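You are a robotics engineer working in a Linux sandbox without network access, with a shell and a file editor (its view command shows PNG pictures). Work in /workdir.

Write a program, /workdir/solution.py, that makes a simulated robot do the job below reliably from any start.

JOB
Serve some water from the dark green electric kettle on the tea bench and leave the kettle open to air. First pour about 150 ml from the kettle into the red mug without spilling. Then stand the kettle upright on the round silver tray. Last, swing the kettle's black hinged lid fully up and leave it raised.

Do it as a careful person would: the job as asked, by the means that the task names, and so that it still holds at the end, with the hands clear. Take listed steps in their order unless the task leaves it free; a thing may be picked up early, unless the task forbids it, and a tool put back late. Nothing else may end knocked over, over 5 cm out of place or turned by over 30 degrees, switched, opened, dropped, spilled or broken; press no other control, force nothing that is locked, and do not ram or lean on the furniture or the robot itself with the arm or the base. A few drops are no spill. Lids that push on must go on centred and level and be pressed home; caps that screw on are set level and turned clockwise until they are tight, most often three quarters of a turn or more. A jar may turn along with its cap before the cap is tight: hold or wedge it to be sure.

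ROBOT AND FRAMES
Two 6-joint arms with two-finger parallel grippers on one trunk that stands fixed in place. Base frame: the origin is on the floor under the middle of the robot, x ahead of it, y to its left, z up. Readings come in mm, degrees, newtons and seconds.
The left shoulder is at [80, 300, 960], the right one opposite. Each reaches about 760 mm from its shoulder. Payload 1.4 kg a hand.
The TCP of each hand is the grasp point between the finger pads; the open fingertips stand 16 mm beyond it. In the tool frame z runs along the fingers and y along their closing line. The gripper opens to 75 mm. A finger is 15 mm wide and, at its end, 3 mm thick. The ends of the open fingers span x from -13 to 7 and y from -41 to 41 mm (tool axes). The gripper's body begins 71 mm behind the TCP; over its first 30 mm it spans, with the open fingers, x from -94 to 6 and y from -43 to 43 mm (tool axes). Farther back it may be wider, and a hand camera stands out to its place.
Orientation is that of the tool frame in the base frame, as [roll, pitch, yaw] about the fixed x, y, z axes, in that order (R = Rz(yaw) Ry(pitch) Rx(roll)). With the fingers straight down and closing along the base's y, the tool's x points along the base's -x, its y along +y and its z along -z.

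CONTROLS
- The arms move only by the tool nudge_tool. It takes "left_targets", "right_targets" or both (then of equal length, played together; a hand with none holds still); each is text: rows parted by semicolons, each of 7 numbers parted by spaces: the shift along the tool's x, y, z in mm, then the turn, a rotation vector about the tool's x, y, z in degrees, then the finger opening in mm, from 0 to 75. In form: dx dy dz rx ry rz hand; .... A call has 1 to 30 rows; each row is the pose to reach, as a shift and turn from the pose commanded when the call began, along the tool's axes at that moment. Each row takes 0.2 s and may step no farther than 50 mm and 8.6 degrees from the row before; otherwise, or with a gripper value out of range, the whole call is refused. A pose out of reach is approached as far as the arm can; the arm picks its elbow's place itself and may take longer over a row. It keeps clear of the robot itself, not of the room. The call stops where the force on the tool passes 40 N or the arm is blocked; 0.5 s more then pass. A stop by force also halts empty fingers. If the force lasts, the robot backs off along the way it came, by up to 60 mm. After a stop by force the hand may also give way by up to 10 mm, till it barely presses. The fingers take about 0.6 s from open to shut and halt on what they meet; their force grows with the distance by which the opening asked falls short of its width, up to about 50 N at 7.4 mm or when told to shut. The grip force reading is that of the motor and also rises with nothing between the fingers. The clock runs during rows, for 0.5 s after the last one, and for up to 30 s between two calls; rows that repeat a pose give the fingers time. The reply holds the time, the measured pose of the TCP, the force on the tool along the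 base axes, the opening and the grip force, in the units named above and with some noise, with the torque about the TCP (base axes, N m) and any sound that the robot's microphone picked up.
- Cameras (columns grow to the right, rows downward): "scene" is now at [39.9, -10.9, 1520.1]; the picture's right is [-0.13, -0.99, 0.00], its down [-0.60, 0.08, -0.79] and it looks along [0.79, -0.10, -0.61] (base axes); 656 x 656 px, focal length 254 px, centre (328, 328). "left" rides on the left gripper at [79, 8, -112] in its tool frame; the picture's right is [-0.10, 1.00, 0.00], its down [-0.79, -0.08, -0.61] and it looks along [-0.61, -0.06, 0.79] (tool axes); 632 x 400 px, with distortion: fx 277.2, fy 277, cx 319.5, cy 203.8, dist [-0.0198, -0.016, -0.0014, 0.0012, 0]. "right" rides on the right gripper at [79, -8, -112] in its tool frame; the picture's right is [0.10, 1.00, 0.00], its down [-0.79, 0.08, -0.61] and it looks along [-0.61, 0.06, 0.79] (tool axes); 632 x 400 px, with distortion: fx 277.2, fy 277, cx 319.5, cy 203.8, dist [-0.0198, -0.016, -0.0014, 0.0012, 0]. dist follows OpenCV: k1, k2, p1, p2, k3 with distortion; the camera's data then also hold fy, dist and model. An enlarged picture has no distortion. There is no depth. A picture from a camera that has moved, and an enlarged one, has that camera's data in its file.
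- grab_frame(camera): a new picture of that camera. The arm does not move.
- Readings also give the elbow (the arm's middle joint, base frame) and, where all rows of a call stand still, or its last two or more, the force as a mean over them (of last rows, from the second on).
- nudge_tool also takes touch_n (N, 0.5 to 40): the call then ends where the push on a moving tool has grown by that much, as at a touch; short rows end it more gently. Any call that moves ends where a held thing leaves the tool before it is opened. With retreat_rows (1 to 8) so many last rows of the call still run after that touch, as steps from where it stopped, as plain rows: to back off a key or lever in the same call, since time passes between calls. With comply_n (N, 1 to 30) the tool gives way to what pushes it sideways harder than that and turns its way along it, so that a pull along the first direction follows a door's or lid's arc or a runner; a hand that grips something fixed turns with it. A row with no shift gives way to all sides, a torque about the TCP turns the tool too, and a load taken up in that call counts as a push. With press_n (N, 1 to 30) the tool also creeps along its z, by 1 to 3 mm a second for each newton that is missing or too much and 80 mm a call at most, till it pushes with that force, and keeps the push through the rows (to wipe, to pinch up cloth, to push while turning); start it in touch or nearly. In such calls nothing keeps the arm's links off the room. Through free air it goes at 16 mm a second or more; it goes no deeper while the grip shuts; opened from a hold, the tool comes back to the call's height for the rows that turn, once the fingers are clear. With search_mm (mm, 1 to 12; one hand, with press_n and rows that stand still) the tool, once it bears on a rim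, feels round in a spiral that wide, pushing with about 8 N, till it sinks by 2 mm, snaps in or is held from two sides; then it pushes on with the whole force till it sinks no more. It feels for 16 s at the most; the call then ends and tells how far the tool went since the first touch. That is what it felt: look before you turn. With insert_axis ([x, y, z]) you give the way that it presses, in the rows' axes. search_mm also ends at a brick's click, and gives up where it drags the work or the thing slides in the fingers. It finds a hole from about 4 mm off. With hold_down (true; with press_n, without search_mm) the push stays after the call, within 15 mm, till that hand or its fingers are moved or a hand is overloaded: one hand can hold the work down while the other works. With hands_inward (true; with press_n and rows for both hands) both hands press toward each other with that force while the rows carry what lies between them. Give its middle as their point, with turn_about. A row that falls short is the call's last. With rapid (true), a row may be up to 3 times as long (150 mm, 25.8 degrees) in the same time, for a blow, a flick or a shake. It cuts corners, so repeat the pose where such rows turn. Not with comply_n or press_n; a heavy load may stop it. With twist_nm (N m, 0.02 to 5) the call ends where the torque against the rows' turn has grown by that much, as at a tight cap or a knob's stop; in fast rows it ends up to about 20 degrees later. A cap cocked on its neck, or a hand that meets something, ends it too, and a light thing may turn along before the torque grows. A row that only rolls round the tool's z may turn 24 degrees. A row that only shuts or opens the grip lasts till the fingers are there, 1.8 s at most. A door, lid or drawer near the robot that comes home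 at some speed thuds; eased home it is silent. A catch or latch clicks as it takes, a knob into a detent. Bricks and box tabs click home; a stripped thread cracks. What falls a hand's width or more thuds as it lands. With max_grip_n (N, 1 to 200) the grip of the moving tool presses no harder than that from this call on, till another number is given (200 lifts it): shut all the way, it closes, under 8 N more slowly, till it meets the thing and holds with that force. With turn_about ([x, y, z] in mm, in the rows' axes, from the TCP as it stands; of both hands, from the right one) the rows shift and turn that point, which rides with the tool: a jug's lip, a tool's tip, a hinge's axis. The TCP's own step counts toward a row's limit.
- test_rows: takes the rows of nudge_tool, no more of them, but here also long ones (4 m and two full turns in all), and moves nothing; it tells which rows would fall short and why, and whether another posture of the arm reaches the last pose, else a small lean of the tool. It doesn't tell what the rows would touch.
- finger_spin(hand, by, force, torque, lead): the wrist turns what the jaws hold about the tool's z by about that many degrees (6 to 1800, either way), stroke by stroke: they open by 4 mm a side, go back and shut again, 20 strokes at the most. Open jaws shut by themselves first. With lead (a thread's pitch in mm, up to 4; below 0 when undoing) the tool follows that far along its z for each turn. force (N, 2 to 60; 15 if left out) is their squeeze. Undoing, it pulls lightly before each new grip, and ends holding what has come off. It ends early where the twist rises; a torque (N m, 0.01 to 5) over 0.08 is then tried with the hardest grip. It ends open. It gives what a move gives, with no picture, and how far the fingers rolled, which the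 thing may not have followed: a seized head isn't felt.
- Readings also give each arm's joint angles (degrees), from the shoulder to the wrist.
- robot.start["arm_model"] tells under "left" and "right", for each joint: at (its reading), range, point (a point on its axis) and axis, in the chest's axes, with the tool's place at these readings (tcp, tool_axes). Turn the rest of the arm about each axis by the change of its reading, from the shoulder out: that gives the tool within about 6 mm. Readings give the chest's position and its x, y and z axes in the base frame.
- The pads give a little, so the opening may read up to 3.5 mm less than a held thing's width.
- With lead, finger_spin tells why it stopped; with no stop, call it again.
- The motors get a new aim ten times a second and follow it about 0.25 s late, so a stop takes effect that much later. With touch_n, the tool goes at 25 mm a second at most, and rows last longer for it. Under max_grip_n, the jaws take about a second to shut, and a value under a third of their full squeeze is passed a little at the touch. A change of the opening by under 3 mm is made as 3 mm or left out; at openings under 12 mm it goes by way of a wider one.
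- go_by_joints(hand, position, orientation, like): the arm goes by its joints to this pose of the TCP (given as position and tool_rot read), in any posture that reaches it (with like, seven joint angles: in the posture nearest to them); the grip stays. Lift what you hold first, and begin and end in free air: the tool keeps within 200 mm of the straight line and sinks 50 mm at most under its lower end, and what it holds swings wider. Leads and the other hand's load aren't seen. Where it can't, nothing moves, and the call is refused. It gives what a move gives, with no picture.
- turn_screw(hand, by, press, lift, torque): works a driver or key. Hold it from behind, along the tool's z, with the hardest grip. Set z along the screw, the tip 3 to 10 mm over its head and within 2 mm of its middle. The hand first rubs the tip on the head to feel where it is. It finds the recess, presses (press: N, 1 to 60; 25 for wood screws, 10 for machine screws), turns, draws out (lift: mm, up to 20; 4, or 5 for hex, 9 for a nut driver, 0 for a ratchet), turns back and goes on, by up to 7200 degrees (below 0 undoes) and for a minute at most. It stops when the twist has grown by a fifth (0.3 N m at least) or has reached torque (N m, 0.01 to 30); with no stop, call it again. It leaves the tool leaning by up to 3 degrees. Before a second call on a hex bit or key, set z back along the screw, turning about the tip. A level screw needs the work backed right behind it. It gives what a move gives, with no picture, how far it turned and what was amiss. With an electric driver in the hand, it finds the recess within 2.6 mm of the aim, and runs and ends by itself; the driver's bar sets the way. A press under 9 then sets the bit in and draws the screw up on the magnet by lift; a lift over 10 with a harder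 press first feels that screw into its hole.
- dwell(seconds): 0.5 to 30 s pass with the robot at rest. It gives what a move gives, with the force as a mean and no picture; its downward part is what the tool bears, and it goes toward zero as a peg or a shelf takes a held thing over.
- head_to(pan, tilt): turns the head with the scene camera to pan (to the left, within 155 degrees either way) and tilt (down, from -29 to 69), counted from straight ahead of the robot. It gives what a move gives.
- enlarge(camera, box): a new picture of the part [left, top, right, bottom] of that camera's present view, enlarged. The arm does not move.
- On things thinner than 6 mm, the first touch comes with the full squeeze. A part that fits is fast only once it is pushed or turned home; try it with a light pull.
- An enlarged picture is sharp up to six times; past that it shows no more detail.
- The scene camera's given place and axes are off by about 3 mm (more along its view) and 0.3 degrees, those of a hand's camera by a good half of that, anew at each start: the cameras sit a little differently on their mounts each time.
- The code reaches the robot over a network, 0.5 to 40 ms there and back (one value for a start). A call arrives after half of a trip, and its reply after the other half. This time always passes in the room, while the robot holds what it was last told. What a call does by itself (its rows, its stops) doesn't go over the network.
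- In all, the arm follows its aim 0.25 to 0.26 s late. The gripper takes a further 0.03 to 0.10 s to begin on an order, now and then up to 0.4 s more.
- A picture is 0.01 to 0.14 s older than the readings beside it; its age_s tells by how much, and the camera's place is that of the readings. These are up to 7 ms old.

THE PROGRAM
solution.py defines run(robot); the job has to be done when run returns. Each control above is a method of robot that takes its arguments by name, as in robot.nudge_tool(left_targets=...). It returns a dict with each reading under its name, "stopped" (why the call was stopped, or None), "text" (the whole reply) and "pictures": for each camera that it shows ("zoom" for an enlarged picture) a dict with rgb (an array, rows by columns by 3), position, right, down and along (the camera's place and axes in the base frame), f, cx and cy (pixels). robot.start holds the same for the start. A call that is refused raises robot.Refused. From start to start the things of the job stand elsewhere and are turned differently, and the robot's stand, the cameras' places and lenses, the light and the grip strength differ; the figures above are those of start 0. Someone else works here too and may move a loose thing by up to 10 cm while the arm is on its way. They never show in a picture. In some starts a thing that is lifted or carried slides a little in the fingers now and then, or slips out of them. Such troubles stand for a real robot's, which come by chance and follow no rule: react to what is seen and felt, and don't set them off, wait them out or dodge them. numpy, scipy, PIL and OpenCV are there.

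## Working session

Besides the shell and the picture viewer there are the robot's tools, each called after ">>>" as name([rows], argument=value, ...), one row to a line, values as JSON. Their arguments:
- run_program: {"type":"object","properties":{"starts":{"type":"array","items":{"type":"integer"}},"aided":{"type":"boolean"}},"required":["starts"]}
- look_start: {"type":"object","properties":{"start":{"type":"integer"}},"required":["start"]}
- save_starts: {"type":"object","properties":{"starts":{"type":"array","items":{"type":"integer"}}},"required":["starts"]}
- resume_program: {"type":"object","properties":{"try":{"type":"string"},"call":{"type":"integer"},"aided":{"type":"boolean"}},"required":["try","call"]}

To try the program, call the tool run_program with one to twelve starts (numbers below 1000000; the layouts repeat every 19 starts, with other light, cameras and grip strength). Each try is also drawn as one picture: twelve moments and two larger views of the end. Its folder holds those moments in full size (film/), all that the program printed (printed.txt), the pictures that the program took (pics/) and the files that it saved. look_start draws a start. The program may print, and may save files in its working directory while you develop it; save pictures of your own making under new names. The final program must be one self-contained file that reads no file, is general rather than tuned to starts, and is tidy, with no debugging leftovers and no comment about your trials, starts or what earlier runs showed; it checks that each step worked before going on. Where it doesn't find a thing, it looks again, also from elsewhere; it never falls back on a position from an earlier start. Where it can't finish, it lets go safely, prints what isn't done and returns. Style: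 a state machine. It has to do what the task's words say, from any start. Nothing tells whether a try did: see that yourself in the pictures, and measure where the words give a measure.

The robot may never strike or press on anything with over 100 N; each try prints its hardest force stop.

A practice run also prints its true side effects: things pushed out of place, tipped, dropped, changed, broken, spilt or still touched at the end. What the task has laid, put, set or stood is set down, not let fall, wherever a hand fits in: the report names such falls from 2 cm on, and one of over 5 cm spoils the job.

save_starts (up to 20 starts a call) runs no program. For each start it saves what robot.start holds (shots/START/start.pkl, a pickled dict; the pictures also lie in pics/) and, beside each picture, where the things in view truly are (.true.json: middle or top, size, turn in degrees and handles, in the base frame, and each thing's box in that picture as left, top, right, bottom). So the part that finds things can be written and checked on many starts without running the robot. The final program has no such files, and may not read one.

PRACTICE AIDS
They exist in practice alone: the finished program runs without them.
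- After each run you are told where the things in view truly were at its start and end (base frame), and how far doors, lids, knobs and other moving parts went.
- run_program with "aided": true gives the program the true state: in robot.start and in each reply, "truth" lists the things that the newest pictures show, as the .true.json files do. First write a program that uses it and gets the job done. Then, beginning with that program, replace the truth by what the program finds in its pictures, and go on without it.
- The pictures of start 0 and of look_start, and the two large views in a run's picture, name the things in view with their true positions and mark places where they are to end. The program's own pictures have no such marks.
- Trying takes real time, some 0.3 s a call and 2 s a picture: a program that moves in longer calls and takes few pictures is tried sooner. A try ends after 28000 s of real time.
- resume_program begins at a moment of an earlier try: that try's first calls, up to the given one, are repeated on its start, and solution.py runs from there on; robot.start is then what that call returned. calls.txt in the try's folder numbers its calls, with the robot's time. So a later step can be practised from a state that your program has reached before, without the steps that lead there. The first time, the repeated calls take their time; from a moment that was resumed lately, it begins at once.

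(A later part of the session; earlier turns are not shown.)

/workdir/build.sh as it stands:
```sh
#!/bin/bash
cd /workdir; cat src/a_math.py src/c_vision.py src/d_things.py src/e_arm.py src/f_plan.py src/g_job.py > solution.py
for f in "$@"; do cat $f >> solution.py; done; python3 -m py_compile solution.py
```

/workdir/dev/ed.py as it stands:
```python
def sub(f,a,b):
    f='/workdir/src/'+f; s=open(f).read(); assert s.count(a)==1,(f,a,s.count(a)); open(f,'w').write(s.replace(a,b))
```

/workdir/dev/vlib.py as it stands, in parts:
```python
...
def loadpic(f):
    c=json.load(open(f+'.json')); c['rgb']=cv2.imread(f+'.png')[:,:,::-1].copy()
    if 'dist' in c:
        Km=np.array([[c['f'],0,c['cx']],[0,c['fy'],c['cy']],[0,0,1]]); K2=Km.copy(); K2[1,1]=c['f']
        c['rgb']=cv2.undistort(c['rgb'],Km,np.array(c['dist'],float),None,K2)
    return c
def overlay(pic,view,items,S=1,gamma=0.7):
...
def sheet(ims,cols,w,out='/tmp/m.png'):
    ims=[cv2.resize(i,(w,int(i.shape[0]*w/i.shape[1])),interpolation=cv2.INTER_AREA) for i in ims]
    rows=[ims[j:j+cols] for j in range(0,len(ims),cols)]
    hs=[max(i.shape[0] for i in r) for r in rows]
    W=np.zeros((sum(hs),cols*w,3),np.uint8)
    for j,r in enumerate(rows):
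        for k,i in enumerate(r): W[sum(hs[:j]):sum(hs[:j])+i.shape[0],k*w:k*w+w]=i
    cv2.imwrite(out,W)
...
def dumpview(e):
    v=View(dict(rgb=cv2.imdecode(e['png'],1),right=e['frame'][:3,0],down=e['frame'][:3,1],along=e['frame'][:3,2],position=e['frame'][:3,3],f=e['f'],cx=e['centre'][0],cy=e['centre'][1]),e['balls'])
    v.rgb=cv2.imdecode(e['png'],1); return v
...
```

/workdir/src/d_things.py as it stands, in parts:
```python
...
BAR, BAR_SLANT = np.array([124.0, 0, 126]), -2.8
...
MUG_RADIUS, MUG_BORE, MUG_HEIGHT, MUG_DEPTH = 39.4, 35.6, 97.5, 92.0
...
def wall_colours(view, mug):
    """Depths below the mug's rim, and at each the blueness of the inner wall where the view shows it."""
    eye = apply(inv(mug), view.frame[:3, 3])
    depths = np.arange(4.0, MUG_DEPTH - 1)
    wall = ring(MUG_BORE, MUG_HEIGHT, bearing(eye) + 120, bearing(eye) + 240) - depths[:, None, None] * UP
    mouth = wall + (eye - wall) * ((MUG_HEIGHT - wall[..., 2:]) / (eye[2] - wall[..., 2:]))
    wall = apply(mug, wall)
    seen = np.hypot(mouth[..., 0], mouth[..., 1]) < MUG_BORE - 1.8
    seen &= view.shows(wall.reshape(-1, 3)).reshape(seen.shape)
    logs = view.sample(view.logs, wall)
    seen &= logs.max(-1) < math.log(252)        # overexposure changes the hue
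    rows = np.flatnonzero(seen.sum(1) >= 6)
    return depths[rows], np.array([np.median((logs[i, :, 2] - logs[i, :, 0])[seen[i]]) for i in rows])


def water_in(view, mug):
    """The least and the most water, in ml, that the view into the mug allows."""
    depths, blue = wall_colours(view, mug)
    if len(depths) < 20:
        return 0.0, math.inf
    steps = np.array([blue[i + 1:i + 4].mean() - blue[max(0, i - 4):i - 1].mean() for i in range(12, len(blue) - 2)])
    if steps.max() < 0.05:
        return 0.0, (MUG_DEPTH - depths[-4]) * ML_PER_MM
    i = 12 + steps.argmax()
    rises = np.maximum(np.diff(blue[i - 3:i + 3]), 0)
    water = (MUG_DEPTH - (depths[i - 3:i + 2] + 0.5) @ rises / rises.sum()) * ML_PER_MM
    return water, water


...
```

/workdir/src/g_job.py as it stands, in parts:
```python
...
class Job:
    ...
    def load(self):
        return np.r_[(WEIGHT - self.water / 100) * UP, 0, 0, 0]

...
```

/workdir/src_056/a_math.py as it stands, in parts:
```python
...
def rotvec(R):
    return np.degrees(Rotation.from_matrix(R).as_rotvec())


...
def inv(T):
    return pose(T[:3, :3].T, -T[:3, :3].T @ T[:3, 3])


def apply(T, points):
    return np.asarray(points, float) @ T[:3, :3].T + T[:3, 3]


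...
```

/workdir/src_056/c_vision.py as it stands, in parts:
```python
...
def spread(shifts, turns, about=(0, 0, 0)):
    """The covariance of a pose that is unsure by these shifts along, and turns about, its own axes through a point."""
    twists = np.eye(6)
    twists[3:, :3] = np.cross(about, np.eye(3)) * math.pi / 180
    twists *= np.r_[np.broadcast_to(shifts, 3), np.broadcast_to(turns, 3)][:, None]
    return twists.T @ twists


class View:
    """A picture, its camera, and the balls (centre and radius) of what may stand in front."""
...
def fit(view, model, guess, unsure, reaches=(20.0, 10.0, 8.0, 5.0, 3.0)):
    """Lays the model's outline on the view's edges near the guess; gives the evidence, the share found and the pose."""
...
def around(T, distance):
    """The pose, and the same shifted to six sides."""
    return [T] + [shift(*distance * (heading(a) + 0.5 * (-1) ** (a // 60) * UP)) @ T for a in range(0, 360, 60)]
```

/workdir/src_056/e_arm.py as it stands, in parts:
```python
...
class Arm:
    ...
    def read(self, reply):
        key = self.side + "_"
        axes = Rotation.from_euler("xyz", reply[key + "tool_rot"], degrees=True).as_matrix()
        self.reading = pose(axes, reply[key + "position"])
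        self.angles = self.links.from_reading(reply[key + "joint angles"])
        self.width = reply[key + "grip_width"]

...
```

```bash
cd /workdir && python3 - <<'EOF'
exec(open('dev/ed.py').read())
sub('d_things.py','< MUG_BORE - 1.8','< MUG_BORE - 4.5')
sub('d_things.py','steps.max() < 0.05:','steps.max() < 0.06:')
EOF
grep -H "fit line_up" runs/04[4-9]*/log.txt runs/05*/log.txt | python3 -c "
import sys,re
R=[]
for l in sys.stdin:
    m=re.search(r'runs/(\S+)/log.txt: *(\d+).*kettle (\d+)/100 ev(\d+) (FAIL)?.*moved (\d+)/([\d.]+)(.*)',l)
    if m: R.append((int(m[3]),int(m[4]),m[1],m[2],m[5],m[6],m[7],m[8]))
print(len(R))
for r in sorted(R)[:16]: print(r)
print()
for r in sorted(R,key=lambda r:-int(r[5]))[:10]: print(r)
"; sed -n 1,60p runs/058_start278/log.txt | cut -c1-200 | grep -v "    mv"
```

```text
360
(45, 16, '048_start134', '13', 'FAIL', '36', '3.5', ' vs true [30.7 -8.8  5.8] [2.2 2.6 0. ]')
(47, 16, '048_start137', '12', 'FAIL', '39', '6.7', ' vs true [  7.5 -48.2  19.3] [-3.7 -5.4  0.8]')
(51, 15, '049_start137', '10', 'FAIL', '42', '7.0', ' vs true [  5.  -43.5  18.4] [-3.7 -5.6  1.7]')
(51, 28, '048_start142', '10', 'FAIL', '41', '7.8', ' vs true [-10.   68.   -4.1] [ 2.1 -3.8 -6.7]')
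(52, 23, '049_start134', '13', 'FAIL', '44', '4.7', ' vs true [33.1 -8.3 -0.9] [-2.7  2.   2.5]')
(52, 30, '049_start142', '10', 'FAIL', '36', '6.2', ' vs true [-11.3  65.6  -1. ] [ 1.5 -3.3 -5.2]')
(53, 38, '049_start140', '11', 'FAIL', '49', '4.1', ' vs true [-22.4 -10.4   0. ] [-2.9 -2.7  1.2]')
(55, 46, '048_start140', '11', 'FAIL', '52', '1.7', ' vs true [-10.8  -7.7  -0.5] [ 0.7 -1.3  0.6]')
(67, 61, '049_start137', '20', None, '14', '5.8', ' vs true [ 3.3 -0.6 11.9] [-3.5 -4.5 -1.1]')
(67, 88, '049_start137', '259', None, '10', '1.1', ' vs true [-1.6  1.3  5.7] [ 0.1 -0.4 -0.9]')
(68, 89, '048_start142', '72', None, '14', '2.5', ' vs true [ 9.7 13.9  6.6] [2.1 0.  1. ]')
(69, 58, '054_start235', '10', None, '14', '6.0', ' vs true [10.7 -3.4 -6.2] [-4.9 -3.1  1.1]')
(69, 61, '048_start137', '21', None, '13', '5.6', ' vs true [ 2.5 -0.2 11.2] [-3.5 -4.3 -1. ]')
(69, 79, '054_start235', '184', None, '9', '1.9', ' vs true [-0.1  1.2 -4.6] [ 0.3  0.7 -2.3]')
(70, 46, '058_start278', '35', None, '24', '8.1', ' vs true [-35.1   2.2  -5.8] [ 0.2  4.3 -6.6]')
(70, 80, '054_start235', '144', None, '22', '5.2', ' vs true [-9.  -5.7 -9. ] [-1.  -0.8 -5.2]')

(55, 46, '048_start140', '11', 'FAIL', '52', '1.7', ' vs true [-10.8  -7.7  -0.5] [ 0.7 -1.3  0.6]')
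(53, 38, '049_start140', '11', 'FAIL', '49', '4.1', ' vs true [-22.4 -10.4   0. ] [-2.9 -2.7  1.2]')
(52, 23, '049_start134', '13', 'FAIL', '44', '4.7', ' vs true [33.1 -8.3 -0.9] [-2.7  2.   2.5]')
(51, 15, '049_start137', '10', 'FAIL', '42', '7.0', ' vs true [  5.  -43.5  18.4] [-3.7 -5.6  1.7]')
(51, 28, '048_start142', '10', 'FAIL', '41', '7.8', ' vs true [-10.   68.   -4.1] [ 2.1 -3.8 -6.7]')
(47, 16, '048_start137', '12', 'FAIL', '39', '6.7', ' vs true [  7.5 -48.2  19.3] [-3.7 -5.4  0.8]')
(45, 16, '048_start134', '13', 'FAIL', '36', '3.5', ' vs true [30.7 -8.8  5.8] [2.2 2.6 0. ]')
(52, 30, '049_start142', '10', 'FAIL', '36', '6.2', ' vs true [-11.3  65.6  -1. ] [ 1.5 -3.3 -5.2]')
(82, 81, '054_start221', '35', None, '35', '5.6', ' vs true [-24.1   5.9  18.9] [ 1.1  3.8 -3.3]')
(81, 82, '044_start127', '11', None, '27', '4.8', ' vs true [-8.7  7.4 13.8] [-0.5  4.7 -0.1]')
   0   0.0 == prepare trueK [597. 184. 920.] yaw 176 lean 0.0 lid -0.0
   2   7.6 == survey trueK [597. 184. 920.] yaw 176 lean 0.0 lid -0.0
   5   8.7   fit kettle_near body 93/100 ev112  [599.8 188.4 921.6] moved 36/0.5 
   5   8.7   NEAR [603.5 189.6 918.8] vs true [ 6.5  5.6 -1.2] [-0.6  0.7  0. ] False
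   6   8.7   fit find_mug mug 90/100 ev105  [ 616.  -402.8  921.3] moved 15/0.4 vs true [0.1 8.1 1.3]
   7   8.7   fit find_tray tray 99/100 ev153  [ 611.3 -141.   921.6] moved 4/0.3 
   7   8.7 == turn trueK [597. 184. 920.] yaw 176 lean 0.0 lid -0.0
  11  17.6   fit line_up kettle 82/100 ev92  [604.9 190.7 918.4] moved 2/4.0 vs true [ 4.8 -3.2 -4.3] [-3.8  1.1  0.8]
  11  17.6   correct left bias [-2.2 -1.3  0.3 -0.4  2.9  0.4]
  16  22.7   fit line_up kettle 83/100 ev89  [604.1 192.2 923. ] moved 4/1.8 vs true [4.9 3.7 1. ] [-0.6  0.9  1.5]
  16  22.7   correct left bias [-2.6 -2.2  0.8 -0.7  3.9  0.2]
  19  27.5   fingers 0.0 left pos [ 480.9  191.7 1044.7] err [-1.8  0.4  0.3] dq [ 0.1 -0.2  0.1  0.4  0.2 -1.5] lag 4 w 23.2 F 59 load [0. 0. 0.] trueK [599.  181.1 922.3] yaw 173 lean 1.6 lid -0.0
  24  39.0   fingers 36.0 left pos [ 519.9  -19.8 1043.4] err [-0.9 -0.3 -2.5] dq [-0.1  0.   0.5 -0.3  0.1 -0.3] lag 3 w 35.6 F 0 load [0. 0. 0.] trueK [516.4  91.8 920. ] yaw -91 lean 0.1 lid -0.0
  27  47.7 == survey trueK [516.5  91.8 919.9] yaw -91 lean 0.1 lid -0.0
  30  48.8   fit kettle_near body 86/100 ev111  [514.2  98.5 928.9] moved 22/0.4 
  30  48.8   NEAR [520.6 101.  918.7] vs true [ 4.   9.2 -1.2] [0.1 0.9 0.2] False
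  31  48.8   fit find_mug mug 90/100 ev107  [ 615.6 -402.4  921.7] moved 15/0.4 vs true [-0.3  8.4  1.7]
  32  48.8   fit find_tray tray 95/100 ev130  [ 611.9 -141.3  921.1] moved 5/0.4 
  32  48.8 == take trueK [516.5  91.8 919.9] yaw -91 lean 0.1 lid -0.0
  35  57.3   fit line_up kettle 70/100 ev46  [496.9 101.9 923.8] moved 24/8.1 vs true [-35.1   2.2  -5.8] [ 0.2  4.3 -6.6]
  35  57.3   correct right bias [  5.6  -3.7   4.1   0.5 -11.8   4.3]
  38  61.2   fit line_up kettle 71/100 ev54  [527.3 101.7 918.3] moved 7/3.2 vs true [ 3.3  9.  -2.9] [ 0.6  0.6 -2.8]
  38  61.2   correct right bias [  6.4  -2.7   3.6  -0.4 -14.7   4.5]
  40  65.3   fingers 31.0 right pos [ 530.6  -24.  1046.6] err [-0.2 -0.9  1.9] dq [-0.1 -0.2  0.3 -0.5 -0.   0.2] lag 4 w 31.1 F 0 load [0. 0. 0.] trueK [516.4  91.8 920. ] yaw -91 lean 0.1 lid -0.0
  43  69.3   fingers 0.0 right pos [ 554.4  -30.4 1045.7] err [ 1.6 -7.   1. ] dq [-0.3 -0.1 -0.2  0.4 -1.5  0.4] lag 12 w 22.4 F 59 load [0. 0. 0.] trueK [517.8  93.3 920.1] yaw -89 lean 0.1 lid -0.0
  49  81.4   fit check_load kettle 56/100 ev43 FAIL [ 517.2 -244.  1101.9] moved 26/4.3 vs true [ 9.8  1.6 -9. ] [-0.7  1.2  0.7]
  49  81.4   fit swung_kettle kettle 56/100 ev46 FAIL [ 508.9 -242.2 1106.7] moved 48/67.4 vs true [ 7.8  3.8 -3.1] [-2.  -0.5  1. ]
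  49  81.4 == carry trueK [ 506.3 -250.2 1109.9] yaw -142 lean 30.8 lid -0.0
```

```bash
cd /workdir && cat > dev/l278.py <<'EOF'
exec(open('/workdir/dev/vlib.py').read())
D=[d for d in pickle.load(open('/workdir/runs/058_start278/dump.pkl','rb')) if d['who']=='line_up']
d=D[2]; K=d['guesses'][0]; ims=[]
pics=[('058',None)]+[(n,loadpic('/workdir/runs/057_start278/pics/%s_zoom'%n)) for n in ('042','057')]
for n,p in pics:
    if p is None: v=dumpview(d); p=dict(rgb=v.rgb)
    else: v=View(p,d['balls'])
    for sc,tr in ((15,2.9),(30,5)):
        R=[fit(v,kettle_model,g,spread(sc,tr,BAR)) for g in around(K,sc)]
        ev,sh,T=max(R,key=lambda r:r[0])
        print(n,sc,'ev %.0f share %.2f'%(ev,sh),apply(T,BAR)-apply(K,BAR),rotvec((inv(K)@T)[:3,:3]),[int(r[0]) for r in R])
        ims.append(overlay(p,v,[(kettle_model,T)]))
sheet(ims,2,800)
EOF
python3 dev/l278.py
```

```text
058 15 ev 49 share 0.73 [-40.4  -6.8  -3.9] [ 0.3  4.3 -7.2] [48, 47, 28, 41, 40, 42, -21]
058 30 ev 48 share 0.73 [-40.8  -6.8  -3.9] [ 0.4  4.3 -7.4] [47, -6, 8, 23, 21, 38, -29]
042 15 ev 64 share 0.78 [-17.9  -4.7  17.3] [1.  4.4 0.8] [47, 63, 26, 46, 47, 45, -14]
042 30 ev 54 share 0.69 [-46.1 -25.3  13.2] [ 1.7  5.3 -8. ] [22, -12, 21, 14, 47, 54, -29]
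057 15 ev 84 share 0.90 [-16.9  -4.2  25.1] [1.4 4.4 0.9] [50, 48, 26, 40, 47, 83, -21]
057 30 ev 44 share 0.72 [-40.4  -6.2  -3.5] [ 0.4  4.3 -7.2] [44, -8, 24, 29, 24, 43, -26]
```

View /tmp/m.png

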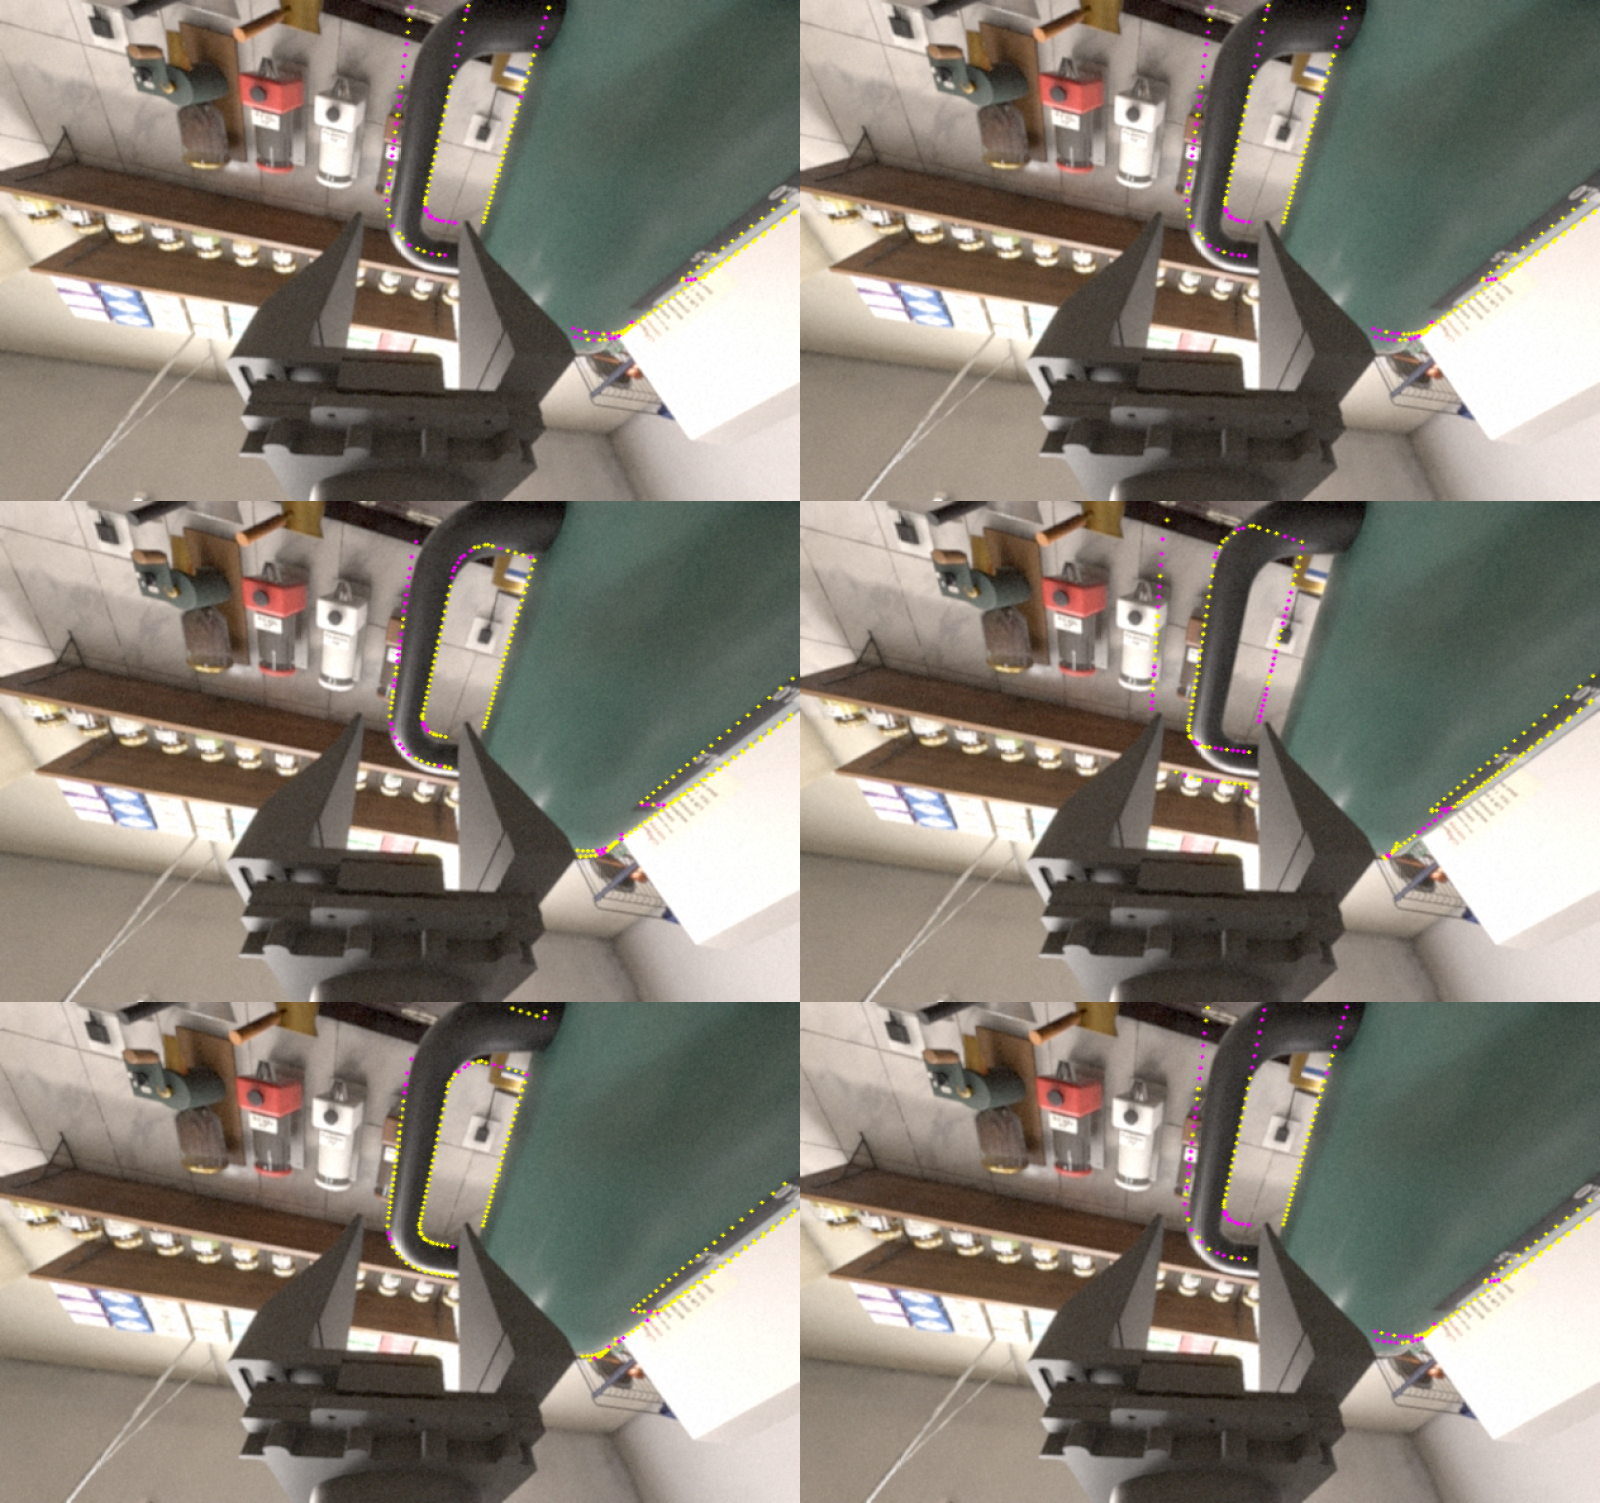

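```bash
cd /workdir && ls && wc -l src/* && cat build.sh && cat dev/l278.py
```

```text
__pycache__
build.sh
dev
final_050.py
final_051.py
final_056.py
geo.py
lg
mont.py
pics
resume.sh
runs
shots
sm
solution.py
src
src_028
src_034
src_037
src_041
src_044
src_049
src_050
src_051
src_054
src_056
start0
  204 src/a_math.py
  175 src/c_vision.py
  187 src/d_things.py
  225 src/e_arm.py
  272 src/f_plan.py
  481 src/g_job.py
   58 src/x_truth.py
  191 src/y_dev.py
    6 src/z_block.py
   21 src/z_move.py
    4 src/z_stop.py
 1824 total
#!/bin/bash
cd /workdir; cat src/a_math.py src/c_vision.py src/d_things.py src/e_arm.py src/f_plan.py src/g_job.py > solution.py
for f in "$@"; do cat $f >> solution.py; done; python3 -m py_compile solution.py
exec(open('/workdir/dev/vlib.py').read())
D=[d for d in pickle.load(open('/workdir/runs/058_start278/dump.pkl','rb')) if d['who']=='line_up']
d=D[2]; K=d['guesses'][0]; ims=[]
pics=[('058',None)]+[(n,loadpic('/workdir/runs/057_start278/pics/%s_zoom'%n)) for n in ('042','057')]
for n,p in pics:
    if p is None: v=dumpview(d); p=dict(rgb=v.rgb)
    else: v=View(p,d['balls'])
    for sc,tr in ((15,2.9),(30,5)):
        R=[fit(v,kettle_model,g,spread(sc,tr,BAR)) for g in around(K,sc)]
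        ev,sh,T=max(R,key=lambda r:r[0])
        print(n,sc,'ev %.0f share %.2f'%(ev,sh),apply(T,BAR)-apply(K,BAR),rotvec((inv(K)@T)[:3,:3]),[int(r[0]) for r in R])
        ims.append(overlay(p,v,[(kettle_model,T)]))
sheet(ims,2,800)
```

```bash
cd /workdir && cat src/g_job.py
```

```text
# ---------------------------------------------------------------- the job

SERVING, ML_PER_DEGREE = 150.0, 21.0
OPENING = 52.0


class Job:
    """A state machine. Each state does one step, checks it, and returns the next state."""

    def __init__(self, robot):
        self.robot = robot
        self.left, self.right = self.arms = Arm(robot, "left"), Arm(robot, "right")
        self.head, self.layout = Head(robot, self.arms), Layout()
        self.engaged = {}           # the arms whose fingers are at the kettle, and how deep
        self.held = None            # the kettle's pose in the right tool's frame, while it is carried
        self.tipping = None         # the kettle's tilt, while its spout is over the mug
        self.wrists = None          # the right wrist's bend at each of the TILTS
        self.water = 0.0            # ml seen in the mug
        self.poured = self.lid_touched = self.unlatched = False
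        self.troubles = self.rounds = self.turns = self.regrips = self.swings = 0

    def run(self):
        state = self.prepare
        while state:
            try:
                state = state()
            except (Trouble, self.robot.Refused) as trouble:
                print("Trouble in %s: %s" % (state.__name__, trouble))
                self.troubles += 1
                state = self.recover if self.troubles < 9 else self.give_up if self.troubles < 12 else None
        left_over = "\n".join("Not done: " + step for step in self.steps_left())
        print(left_over or "Done: about %.0f ml poured." % self.water)

    def served(self):
        return self.poured and self.layout.on_tray()

    def steps_left(self):
        layout = self.layout
        stands = self.held is None and layout.kettle is not None
        steps = {"pouring the water into the mug": self.water > SERVING - 20,
                 "standing the kettle on the tray": stands and layout.on_tray(),
                 "raising the lid": layout.lid > LID_OPEN - 8}
        return [step for step, done in steps.items() if not done]

    # ------------------------------------------------------------ states

    def prepare(self):
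        """Takes the hands out of the head camera's way."""
        for arm in self.arms:
            arm.follow(list(np.linspace(arm.goal, arm.rest, 30)[1:]), Arm.FREE)
        return self.survey

    def survey(self):
        """Finds the things anew, with the hands clear, and chooses the next step by what it sees."""
        layout = self.layout
        kettle = mug = tray = None
        for pan, tilt in ((0, 45), (22, 40), (-22, 40), (0, 58)):
            self.robot.head_to(pan=pan, tilt=tilt)
            self.head.wide()
            kettle = self.find_kettle() if kettle is None else kettle
            mug = self.find_mug() if mug is None else mug
            tray = self.find_tray() if tray is None else tray
            if kettle is not None and mug is not None and tray is not None:
                break
        else:
            raise Trouble("the kettle, the mug and the tray are not all to be seen")
        layout.kettle, layout.mug, layout.tray = kettle, mug, tray
        layout.edge = layout.edge or front_edge(self.head.whole, [kettle[:3, 3], mug, tray])
        self.rounds += 1
        if self.rounds > 16 or self.troubles > 6:
            return None
        self.unlatched = self.unlatched or layout.lid > 10
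        if not self.served():
            return self.take if layout.taking(self.right.links, kettle) > -min(self.turns, 4) else self.turn
        if layout.lid > LID_OPEN - (4 if self.swings < 3 else 8):
            return None
        if layout.opening(self.arms, kettle, self.unlatched) < 0:
            return self.turn
        return self.swing if self.unlatched else self.unlatch

    def turn(self):
        """Slides the kettle round where it stands, so that the hands can do the next step."""
        plan = self.layout.turn_for_opening if self.served() else self.layout.turn_for_taking
        arm, grip, path = plan(self.arms)
        self.grasp(arm, grip)
        self.slide(arm, grip, path)
        arm.settle(8, 1)
        self.turns += 1
        self.let_go(arm)
        self.park(arm)
        return self.survey

    def take(self):
        """Grips the kettle for carrying, slides it to where it is easy to bear, and lifts it."""
        right, layout = self.right, self.layout
        self.grasp(right, CARRY_GRIP, SINK)
        spot = layout.lifting_spots(right.links)[0]
        self.slide(right, CARRY_GRIP, layout.slide_to(carried(right.links, np.zeros(3), spot)))
        self.held = inv(CARRY_GRIP)
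        if self.poured:
            return self.place
        self.haul(self.before_mug(), 1)
        return self.put_back if self.askew(self.held) else self.carry

    def put_back(self):
        """Stands the kettle where it last stood, to take it anew."""
        right, layout = self.right, self.layout
        self.regrips += 1
        self.haul(layout.putting_back(right.links, self.held) @ inv(self.held), -1)
        self.set_down(layout.putting_back(right.links, self.held))
        self.park(right)
        return self.survey

    def carry(self):
        """Brings the kettle, tilted but not yet pouring, above the place from which it pours."""
        right = self.right
        self.mug_moved()
        right.trace(self.layout.route(right.links, right.target, self.before_mug(), self.held), Arm.LOADED, self.load())
        right.settle(5)
        return self.aim

    def aim(self):
        """Sets the left camera where it sees into the mug, and lines it up by the mug."""
        left, right, layout = self.left, self.right, self.layout
        tools = [right.target] + [self.tipped(layout.mug, tilt) for tilt in (FIRST_TILT, 75, 100)]
        joints = [right.joints_for(T) for T in tools]
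        others, aims = (np.vstack([right.links.balls(q, right.width) for q in way])
                        for way in (joints, [right.lead(q, self.load()) for q in joints]))
        kettles = [T @ self.held for T in tools[1:]]
        viewpoint = layout.viewpoint(left, kettles, np.vstack([others, self.kettle_balls()]), aims)
        left.travel(viewpoint, layout.clearance(right.balls(), self.kettle_balls()), 0.0)
        left.settle()
        if self.mug_moved():
            self.park(left)
            return self.carry
        mug, mouth = shift(*layout.mug), shift(z=MUG_HEIGHT)
        view = left.look(right.balls())
        reds = sorted(patches(view, RED, BENCH + 45, 1500, 14000), key=lambda place: np.linalg.norm(place - layout.mug))
        view = left.look(right.balls(), (reds + [layout.mug])[0], 130)
        seen = self.mug_in(view, [shift(*place[:2], BENCH) for place in reds[:1]] + around(mug, 30))
        left.correct(seen @ mouth, mug @ mouth, 10.0)
        left.follow([viewpoint], Arm.GENTLE)
        return self.pour

    def pour(self):
        """Tilts in steps that cannot overfill the mug, keeping the spout over it, till the mug holds the serving."""
        left, right, layout = self.left, self.right, self.layout
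        mug, in_hand, place = shift(*layout.mug), self.held, layout.mug
        self.tipping = FIRST_TILT
        right.line(self.tipped(place, self.tipping), Arm.LOADED)
        right.settle(3)
        for _ in range(120):
            mouth = apply(mug, MUG_HEIGHT * UP)
            view = left.look(right.balls(), (mouth + apply(right.pose @ in_hand, [-20, 0, 160])) / 2, 160)
            mug = self.mug_in(view, around(mug, 25))
            kettle = self.kettle_over(view, mug, right.pose @ in_hand)
            in_hand = inv(right.pose) @ kettle
            least, most = self.gauge(mug, kettle)
            self.water, most = max(self.water, least), max(self.water, most)
            self.poured = self.water > SERVING - 10 or self.tipping >= LAST_TILT
            if self.poured or self.askew(in_hand):
                break
            wanted = apply(right.target @ self.held, SPOUT) - place - MUG_HEIGHT * UP
            miss = wanted - (apply(kettle, SPOUT) - apply(mug, MUG_HEIGHT * UP))
            place = place + 0.8 * miss
            step = max(min(8, 60 - self.tipping), np.clip(0.75 * (SERVING - most) / ML_PER_DEGREE, 0.3, 2))
            self.tip(place, self.tipping + step * (np.linalg.norm(miss) < 9))
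            if self.tipping > 60:
                right.read(self.robot.dwell(seconds=2.5))
        self.tip(place, FIRST_TILT)
        self.tipping = None
        if self.askew(in_hand):
            self.held = in_hand
        self.park(left)
        return self.place if self.poured else self.put_back

    def place(self):
        """Stands the kettle on the tray."""
        right, layout = self.right, self.layout
        self.tray_moved()
        self.haul(layout.landing(self.arms, self.held) @ inv(self.held), -1)
        if self.tray_moved():
            return self.place
        self.set_down(layout.landing(self.arms, self.held))
        self.park(right)
        return self.survey

    def unlatch(self):
        """Tugs at the knob, harder each time, while the right hand holds the kettle down, till the lid comes free."""
        left, right, K = self.left, self.right, self.layout.kettle
        _, hold, knob = self.layout.unlatching(self.arms, K)
        self.reach(left, knob, lookout=LOOKOUT)
        self.grasp(right, hold, HOLD_SINK)
        self.shut(left)
        left.centre, right.centre = apply(inv(knob), KNOB), np.array([0, 0, -12 - HOLD_SINK])
        self.lid_touched, pull = True, 0.0
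        for most in range(12, 33, 4):
            pulls = np.r_[np.linspace(pull, most, 11)[1:], [most] * 6, np.linspace(most, 2.2, 11)[1:]]
            loads = dict(zip(self.arms, zip(*(tug(K, pull) for pull in pulls))))
            nudge(self.robot, {arm: [arm.aim(arm.goal, load) for load in loads[arm]] for arm in self.arms})
            pull = pulls[-1]
            self.unlatched = left.above_goal() > 4.5
            if self.unlatched:
                break
        left.line(shift(z=8 * self.unlatched) @ left.target, Arm.CREEP)
        self.release()
        if not self.unlatched:
            raise Trouble("the lid does not come free")
        return self.survey

    def swing(self):
        """Leads the unlatched lid by its knob round the hinge, up to its stop."""
        left, layout = self.left, self.layout
        if layout.lid <= 10:
            layout.lid = LID_AJAR
        knob = layout.lifting(left.links, layout.kettle, np.linspace(layout.lid, LID_OPEN + 6, 3))[1]
        self.reach(left, lid_pose(layout.lid) @ knob, lookout=LOOKOUT)
        self.shut(left)
        K = left.target @ inv(lid_pose(layout.lid) @ knob)
        self.swings += 1

        def lead_to(angle):
            left.trace([K @ lid_pose(a) @ knob for a in np.linspace(layout.lid, angle, 12)], Arm.GENTLE)
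            layout.lid = min(angle, LID_OPEN)

        if layout.lid < 15:
            self.unlatched = False
            lead_to(15.0)
            if left.above_goal() < -5:
                raise Trouble("the lid does not rise")
            self.unlatched = True
        for angle in (45.0, 70.0, LID_OPEN + 0.5 * self.swings):
            if angle > layout.lid:
                lead_to(angle)
                K = shift(*0.8 * (left.pose - left.target)[:3, 3]) @ K      # give way to the hinge
        self.let_go(left, 46.0)
        self.park(left)
        return self.survey

    def recover(self):
        """Goes on with the kettle if it is still in the hand; else clears the hands and looks again."""
        self.poured = self.poured or self.water > SERVING - 20
        if self.held is None or self.right.width < 12:
            self.held = self.tipping = None
            self.release()
            return self.survey
        foot = apply(self.right.pose @ self.held, ring(BODY[0, 0], 0))
        if foot[:, 2].min() > BENCH + 25 and not self.right.load.any():
            self.right.hang(self.load())
        if self.tipping is not None:
            self.tip(self.layout.mug, FIRST_TILT)
            self.tipping = None
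        self.park(self.left)
        return self.place if self.poured else self.put_back

    def give_up(self):
        """Stands the kettle where it last stood, and lets go."""
        if self.held is not None and self.right.width >= 12:
            self.set_down(self.layout.putting_back(self.right.links, self.held))
        self.held = None
        self.release()

    # ------------------------------------------------------------ looking

    def find_kettle(self):
        for place in patches(self.head.whole, GREEN, BENCH + 85, 3000, 60000)[:3]:
            view = self.head.close(place + 40 * UP, 240)
            kettle = kettle_near(view, place, (0.0, LID_OPEN) if self.lid_touched else (0.0,))
            if kettle is None:
                continue
            if self.lid_touched:
                self.layout.lid = lid_angle(view, kettle)
            if self.layout.kettle is None:
                self.head.rise += BENCH - kettle[2, 3]
                self.head.whole.frame[2, 3] += BENCH - kettle[2, 3]
                kettle[2, 3] = BENCH
            return standing(kettle[:3, 3], bearing(kettle[:, 0]))

    def find_mug(self):
        for place in patches(self.head.whole, RED, BENCH + 45, 1500, 14000)[:4]:
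            view = self.head.close(place, 130, self.kettle_balls())
            mug = best_fit(view, mug_model, around(shift(*place[:2], BENCH), 15), spread([20, 20, 6], [0.3, 0.3, 0.01]))
            if mug is not None:
                return np.r_[mug[:2, 3], BENCH]

    def find_tray(self):
        for place in round_places(self.head.whole):
            view = self.head.close(place, 170, self.kettle_balls())
            tray = best_fit(view, tray_model, [shift(*place[:2], BENCH)], spread([12, 12, 1], [0.3, 0.3, 0.01]))
            if tray is not None:
                return np.r_[tray[:2, 3], BENCH]

    def mug_moved(self):
        self.head.wide()
        before, now = self.layout.mug, self.find_mug()
        if now is not None and np.linalg.norm(now - before) > 12:
            self.layout.mug = now
        return self.layout.mug is not before

    def tray_moved(self):
        self.head.wide()
        before, now = self.layout.tray, self.find_tray()
        if now is not None and np.linalg.norm(now - before) > 8:
            self.layout.tray = now
        return self.layout.tray is not before

    def mug_in(self, view, guesses):
        mug = best_fit(view, mug_model, guesses, spread(20, [2, 2, 0.01], MUG_HEIGHT * UP))
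        if mug is None:
            raise Trouble("the left camera does not see the mug")
        return mug

    def kettle_over(self, view, mug, expected):
        """The pouring kettle's pose. The view tells in what direction the spout lies, and the right arm how high."""
        score, share, steady = fit(view, kettle_model, expected, spread(2, 0.6, SPOUT))
        jumps = [fit(view, kettle_model, T, spread(10, 3, SPOUT)) for T in around(expected, 25)]
        kettle = best_of([(1.4 * score, share, steady)] + jumps)
        if kettle is None:
            kettle = steady if share > 0.5 else self.swung_kettle(view)     # in its expected place it needs less proof
        if kettle is None:
            raise Trouble("the kettle is not seen over the mug")
        spout = apply(kettle, SPOUT)
        excess = spout[2] - mug[2, 3] - apply(self.right.pose @ self.held, SPOUT)[2] + BENCH
        sight = spout - view.frame[:3, 3]
        return shift(*sight * (np.clip(excess, -5, 5) - excess) / sight[2]) @ kettle

    def gauge(self, mug, kettle):
        """The least and the most water in the mug. A picture of its mouth alone is exposed for the white inside."""
        others = np.vstack([self.right.balls(), placed(kettle, KETTLE_BALLS[2:4])])
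        looks = (water_in(self.left.look(others, apply(mug, MUG_HEIGHT * UP), MUG_BORE), mug) for _ in range(3))
        least, most = next(looks)
        if most > self.water - 15 and least < min(self.water + 65, SERVING - 10):
            return least, most
        return sorted([(least, most), *looks])[1]       # an unlikely or a final level takes two pictures of three

    def kettle_balls(self):
        if self.held is not None:
            return placed(self.right.pose @ self.held, KETTLE_BALLS)
        return NOTHING if self.layout.kettle is None else self.layout.kettle_balls()

    def swung_kettle(self, view):
        """The pose of a carried kettle that has swung round in the fingers, or None."""
        guesses = [self.right.pose @ swung(roll, yaw) for roll, yaw in itertools.product(range(-48, 25, 12), repeat=2)]
        return best_fit(view, partial(kettle_model, lid=self.layout.lid), guesses, spread(10, 6, BAR), 0.72)

    def askew(self, held):
        """Whether the kettle hangs too crooked to pour from."""
        return gap(held, inv(CARRY_GRIP))[1] > 18 + 3 * self.regrips

    def check_load(self):
        """Sees that the kettle hangs in the hand, and how."""
        if self.right.width < 12:
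            raise Trouble("the kettle is not in the hand")
        believed, model = self.right.pose @ self.held, partial(kettle_model, lid=self.layout.lid)
        view = self.head.close(apply(believed, 110 * UP), 210)
        kettle = best_fit(view, model, around(believed, 15), spread(10, 4, BAR), 0.72)
        if kettle is None:
            kettle = self.swung_kettle(view)
        if kettle is not None:
            self.held = inv(self.right.pose) @ kettle
        self.right.centre = apply(self.held, MASS_CENTRE)

    # ------------------------------------------------------------ handling

    def other(self, arm):
        return self.right if arm is self.left else self.left

    def load(self):
        return np.r_[(WEIGHT - self.water / 100) * UP, 0, 0, 0]

    def spout(self):
        """Where the spout is, in the frame of a kettle held just as planned."""
        return apply(CARRY_GRIP @ self.held, SPOUT)

    def tipped(self, mug, tilt):
        return pouring(self.right.links, self.spout(), mug, tilt, np.interp(tilt, TILTS, self.wrists)) @ CARRY_GRIP

    def before_mug(self):
        self.wrists = self.layout.pouring_wrists(self.right.links, self.spout())
        return self.tipped(self.layout.mug, FIRST_TILT)

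    def tip(self, mug, tilt):
        tilts = np.linspace(self.tipping, tilt, int(abs(tilt - self.tipping) / 2) + 2)[1:]
        pace = Arm.CREEP if tilt >= self.tipping else Arm.LOADED
        self.right.trace([self.tipped(mug, t) for t in tilts], pace, self.load())
        self.tipping = tilt

    def line_up(self, arm, grip, scatter):
        """Sets the arm's idea of its pose right by how its camera sees the kettle, and tells by how much."""
        K, model = self.layout.kettle, partial(kettle_model, lid=self.layout.lid)
        arm.settle()
        view = arm.look(self.other(arm).balls())
        seen = best_fit(view, model, around(K, scatter), spread(scatter, 1 + scatter / 8, BAR))
        miss = math.inf if seen is None else gap(K @ grip, seen @ grip)[0]
        if miss > 25 + 1.4 * scatter:
            raise Trouble("the kettle is not where it was")
        arm.correct(seen @ grip, K @ grip)
        return miss

    def reach(self, arm, grip, sink=0.0, lookout=None):
        """Brings the open fingers to the grip on the kettle, lining the hand up by its camera on the way."""
        layout, T = self.layout, self.layout.kettle @ grip
        far, near = backed(T, FAR, sink), backed(T, NEAR, sink)
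        clearance = layout.clearance(layout.kettle_balls(), self.other(arm).balls())
        arm.travel(arm.joints_for(far if lookout is None else T @ lookout), clearance, OPENING)
        self.line_up(arm, grip, 15)
        arm.trace(between(arm.target, far) + between(far, near), Arm.GENTLE)
        for _ in range(3):
            if self.line_up(arm, grip, 5) < 9:
                break
            arm.line(near, Arm.GENTLE)
        self.engaged[arm] = sink
        arm.line(backed(T, 0, sink), Arm.GENTLE)
        arm.settle()

    def shut(self, arm):
        arm.fingers(0.0)
        if not 14 < arm.width < 32:
            raise Trouble("the %s hand holds %.0f mm" % (arm.side, arm.width))
        arm.relax()

    def grasp(self, arm, grip, sink=0.0):
        """Takes the kettle by its handle."""
        self.reach(arm, grip, sink)
        if sink:
            arm.fingers(31.0)
            arm.line(self.layout.kettle @ grip, Arm.GENTLE)
            arm.settle(3, 1)
        self.shut(arm)

    def slide(self, arm, grip, path):
        """Slides the kettle over the bench, bearing a part of its weight."""
        arm.centre = apply(inv(grip), MASS_CENTRE)
        share = min(0.75, EASY_SAG / max(sag(arm.links, arm.joints_for(K @ grip), inv(grip)) for K in path))
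        arm.trace([K @ grip for K in path], Arm.GENTLE, share * self.load())
        K = arm.pose @ inv(grip)
        self.layout.kettle = standing(np.r_[K[:2, 3], path[-1][2, 3]], bearing(K[:, 0]))

    def haul(self, goal, order):
        """Carries the kettle to the first (order 1) or last (-1) easy place toward the goal, and looks at it there."""
        right, load = self.right, self.load()
        way = [right.joints_for(T) for T in self.layout.route(right.links, right.target, goal, self.held)]
        easy = EASY_SAG - 10 * (order > 0)      # friction adds to the sag of a rising arm
        rest = min(range(len(way))[::order], key=lambda i: max(easy, sag(right.links, way[i], self.held, load[2])))
        right.follow(way[:rest + 1], Arm.LOADED, load)
        right.settle(5)
        self.check_load()

    def set_down(self, K):
        """Lowers the kettle to the pose K, lets it turn upright in an eased grip, and lets go."""
        right, T = self.right, K @ inv(self.held)
        above = self.layout.route(right.links, right.target, T, self.held)
        right.trace(above + between(above[-1], T), Arm.GENTLE, NO_LOAD)
        (self.layout.kettle, T), self.held = settling(K, self.held), None
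        right.fingers(right.width + 2)
        with suppress(Trouble):     # the move ends early where the handle comes loose in the eased grip
            right.line(T, Arm.CREEP)
        self.let_go(right)

    def let_go(self, arm, opening=36.0):
        arm.relax()
        arm.fingers(max(arm.grip, opening))
        T, sink = arm.target, self.engaged.pop(arm)
        arm.trace([backed(T, distance, sink) for distance in np.linspace(0, FAR, 10)], Arm.GENTLE)

    def park(self, arm):
        arm.travel(arm.rest, self.layout.clearance(self.kettle_balls(), self.other(arm).balls()), arm.grip)

    def release(self):
        """Takes both hands off the kettle and out of the way."""
        for arm in self.arms:
            if arm in self.engaged:
                self.let_go(arm)
        if self.layout.kettle is not None:
            for arm in self.arms:
                self.park(arm)


def run(robot):
    Job(robot).run()
```

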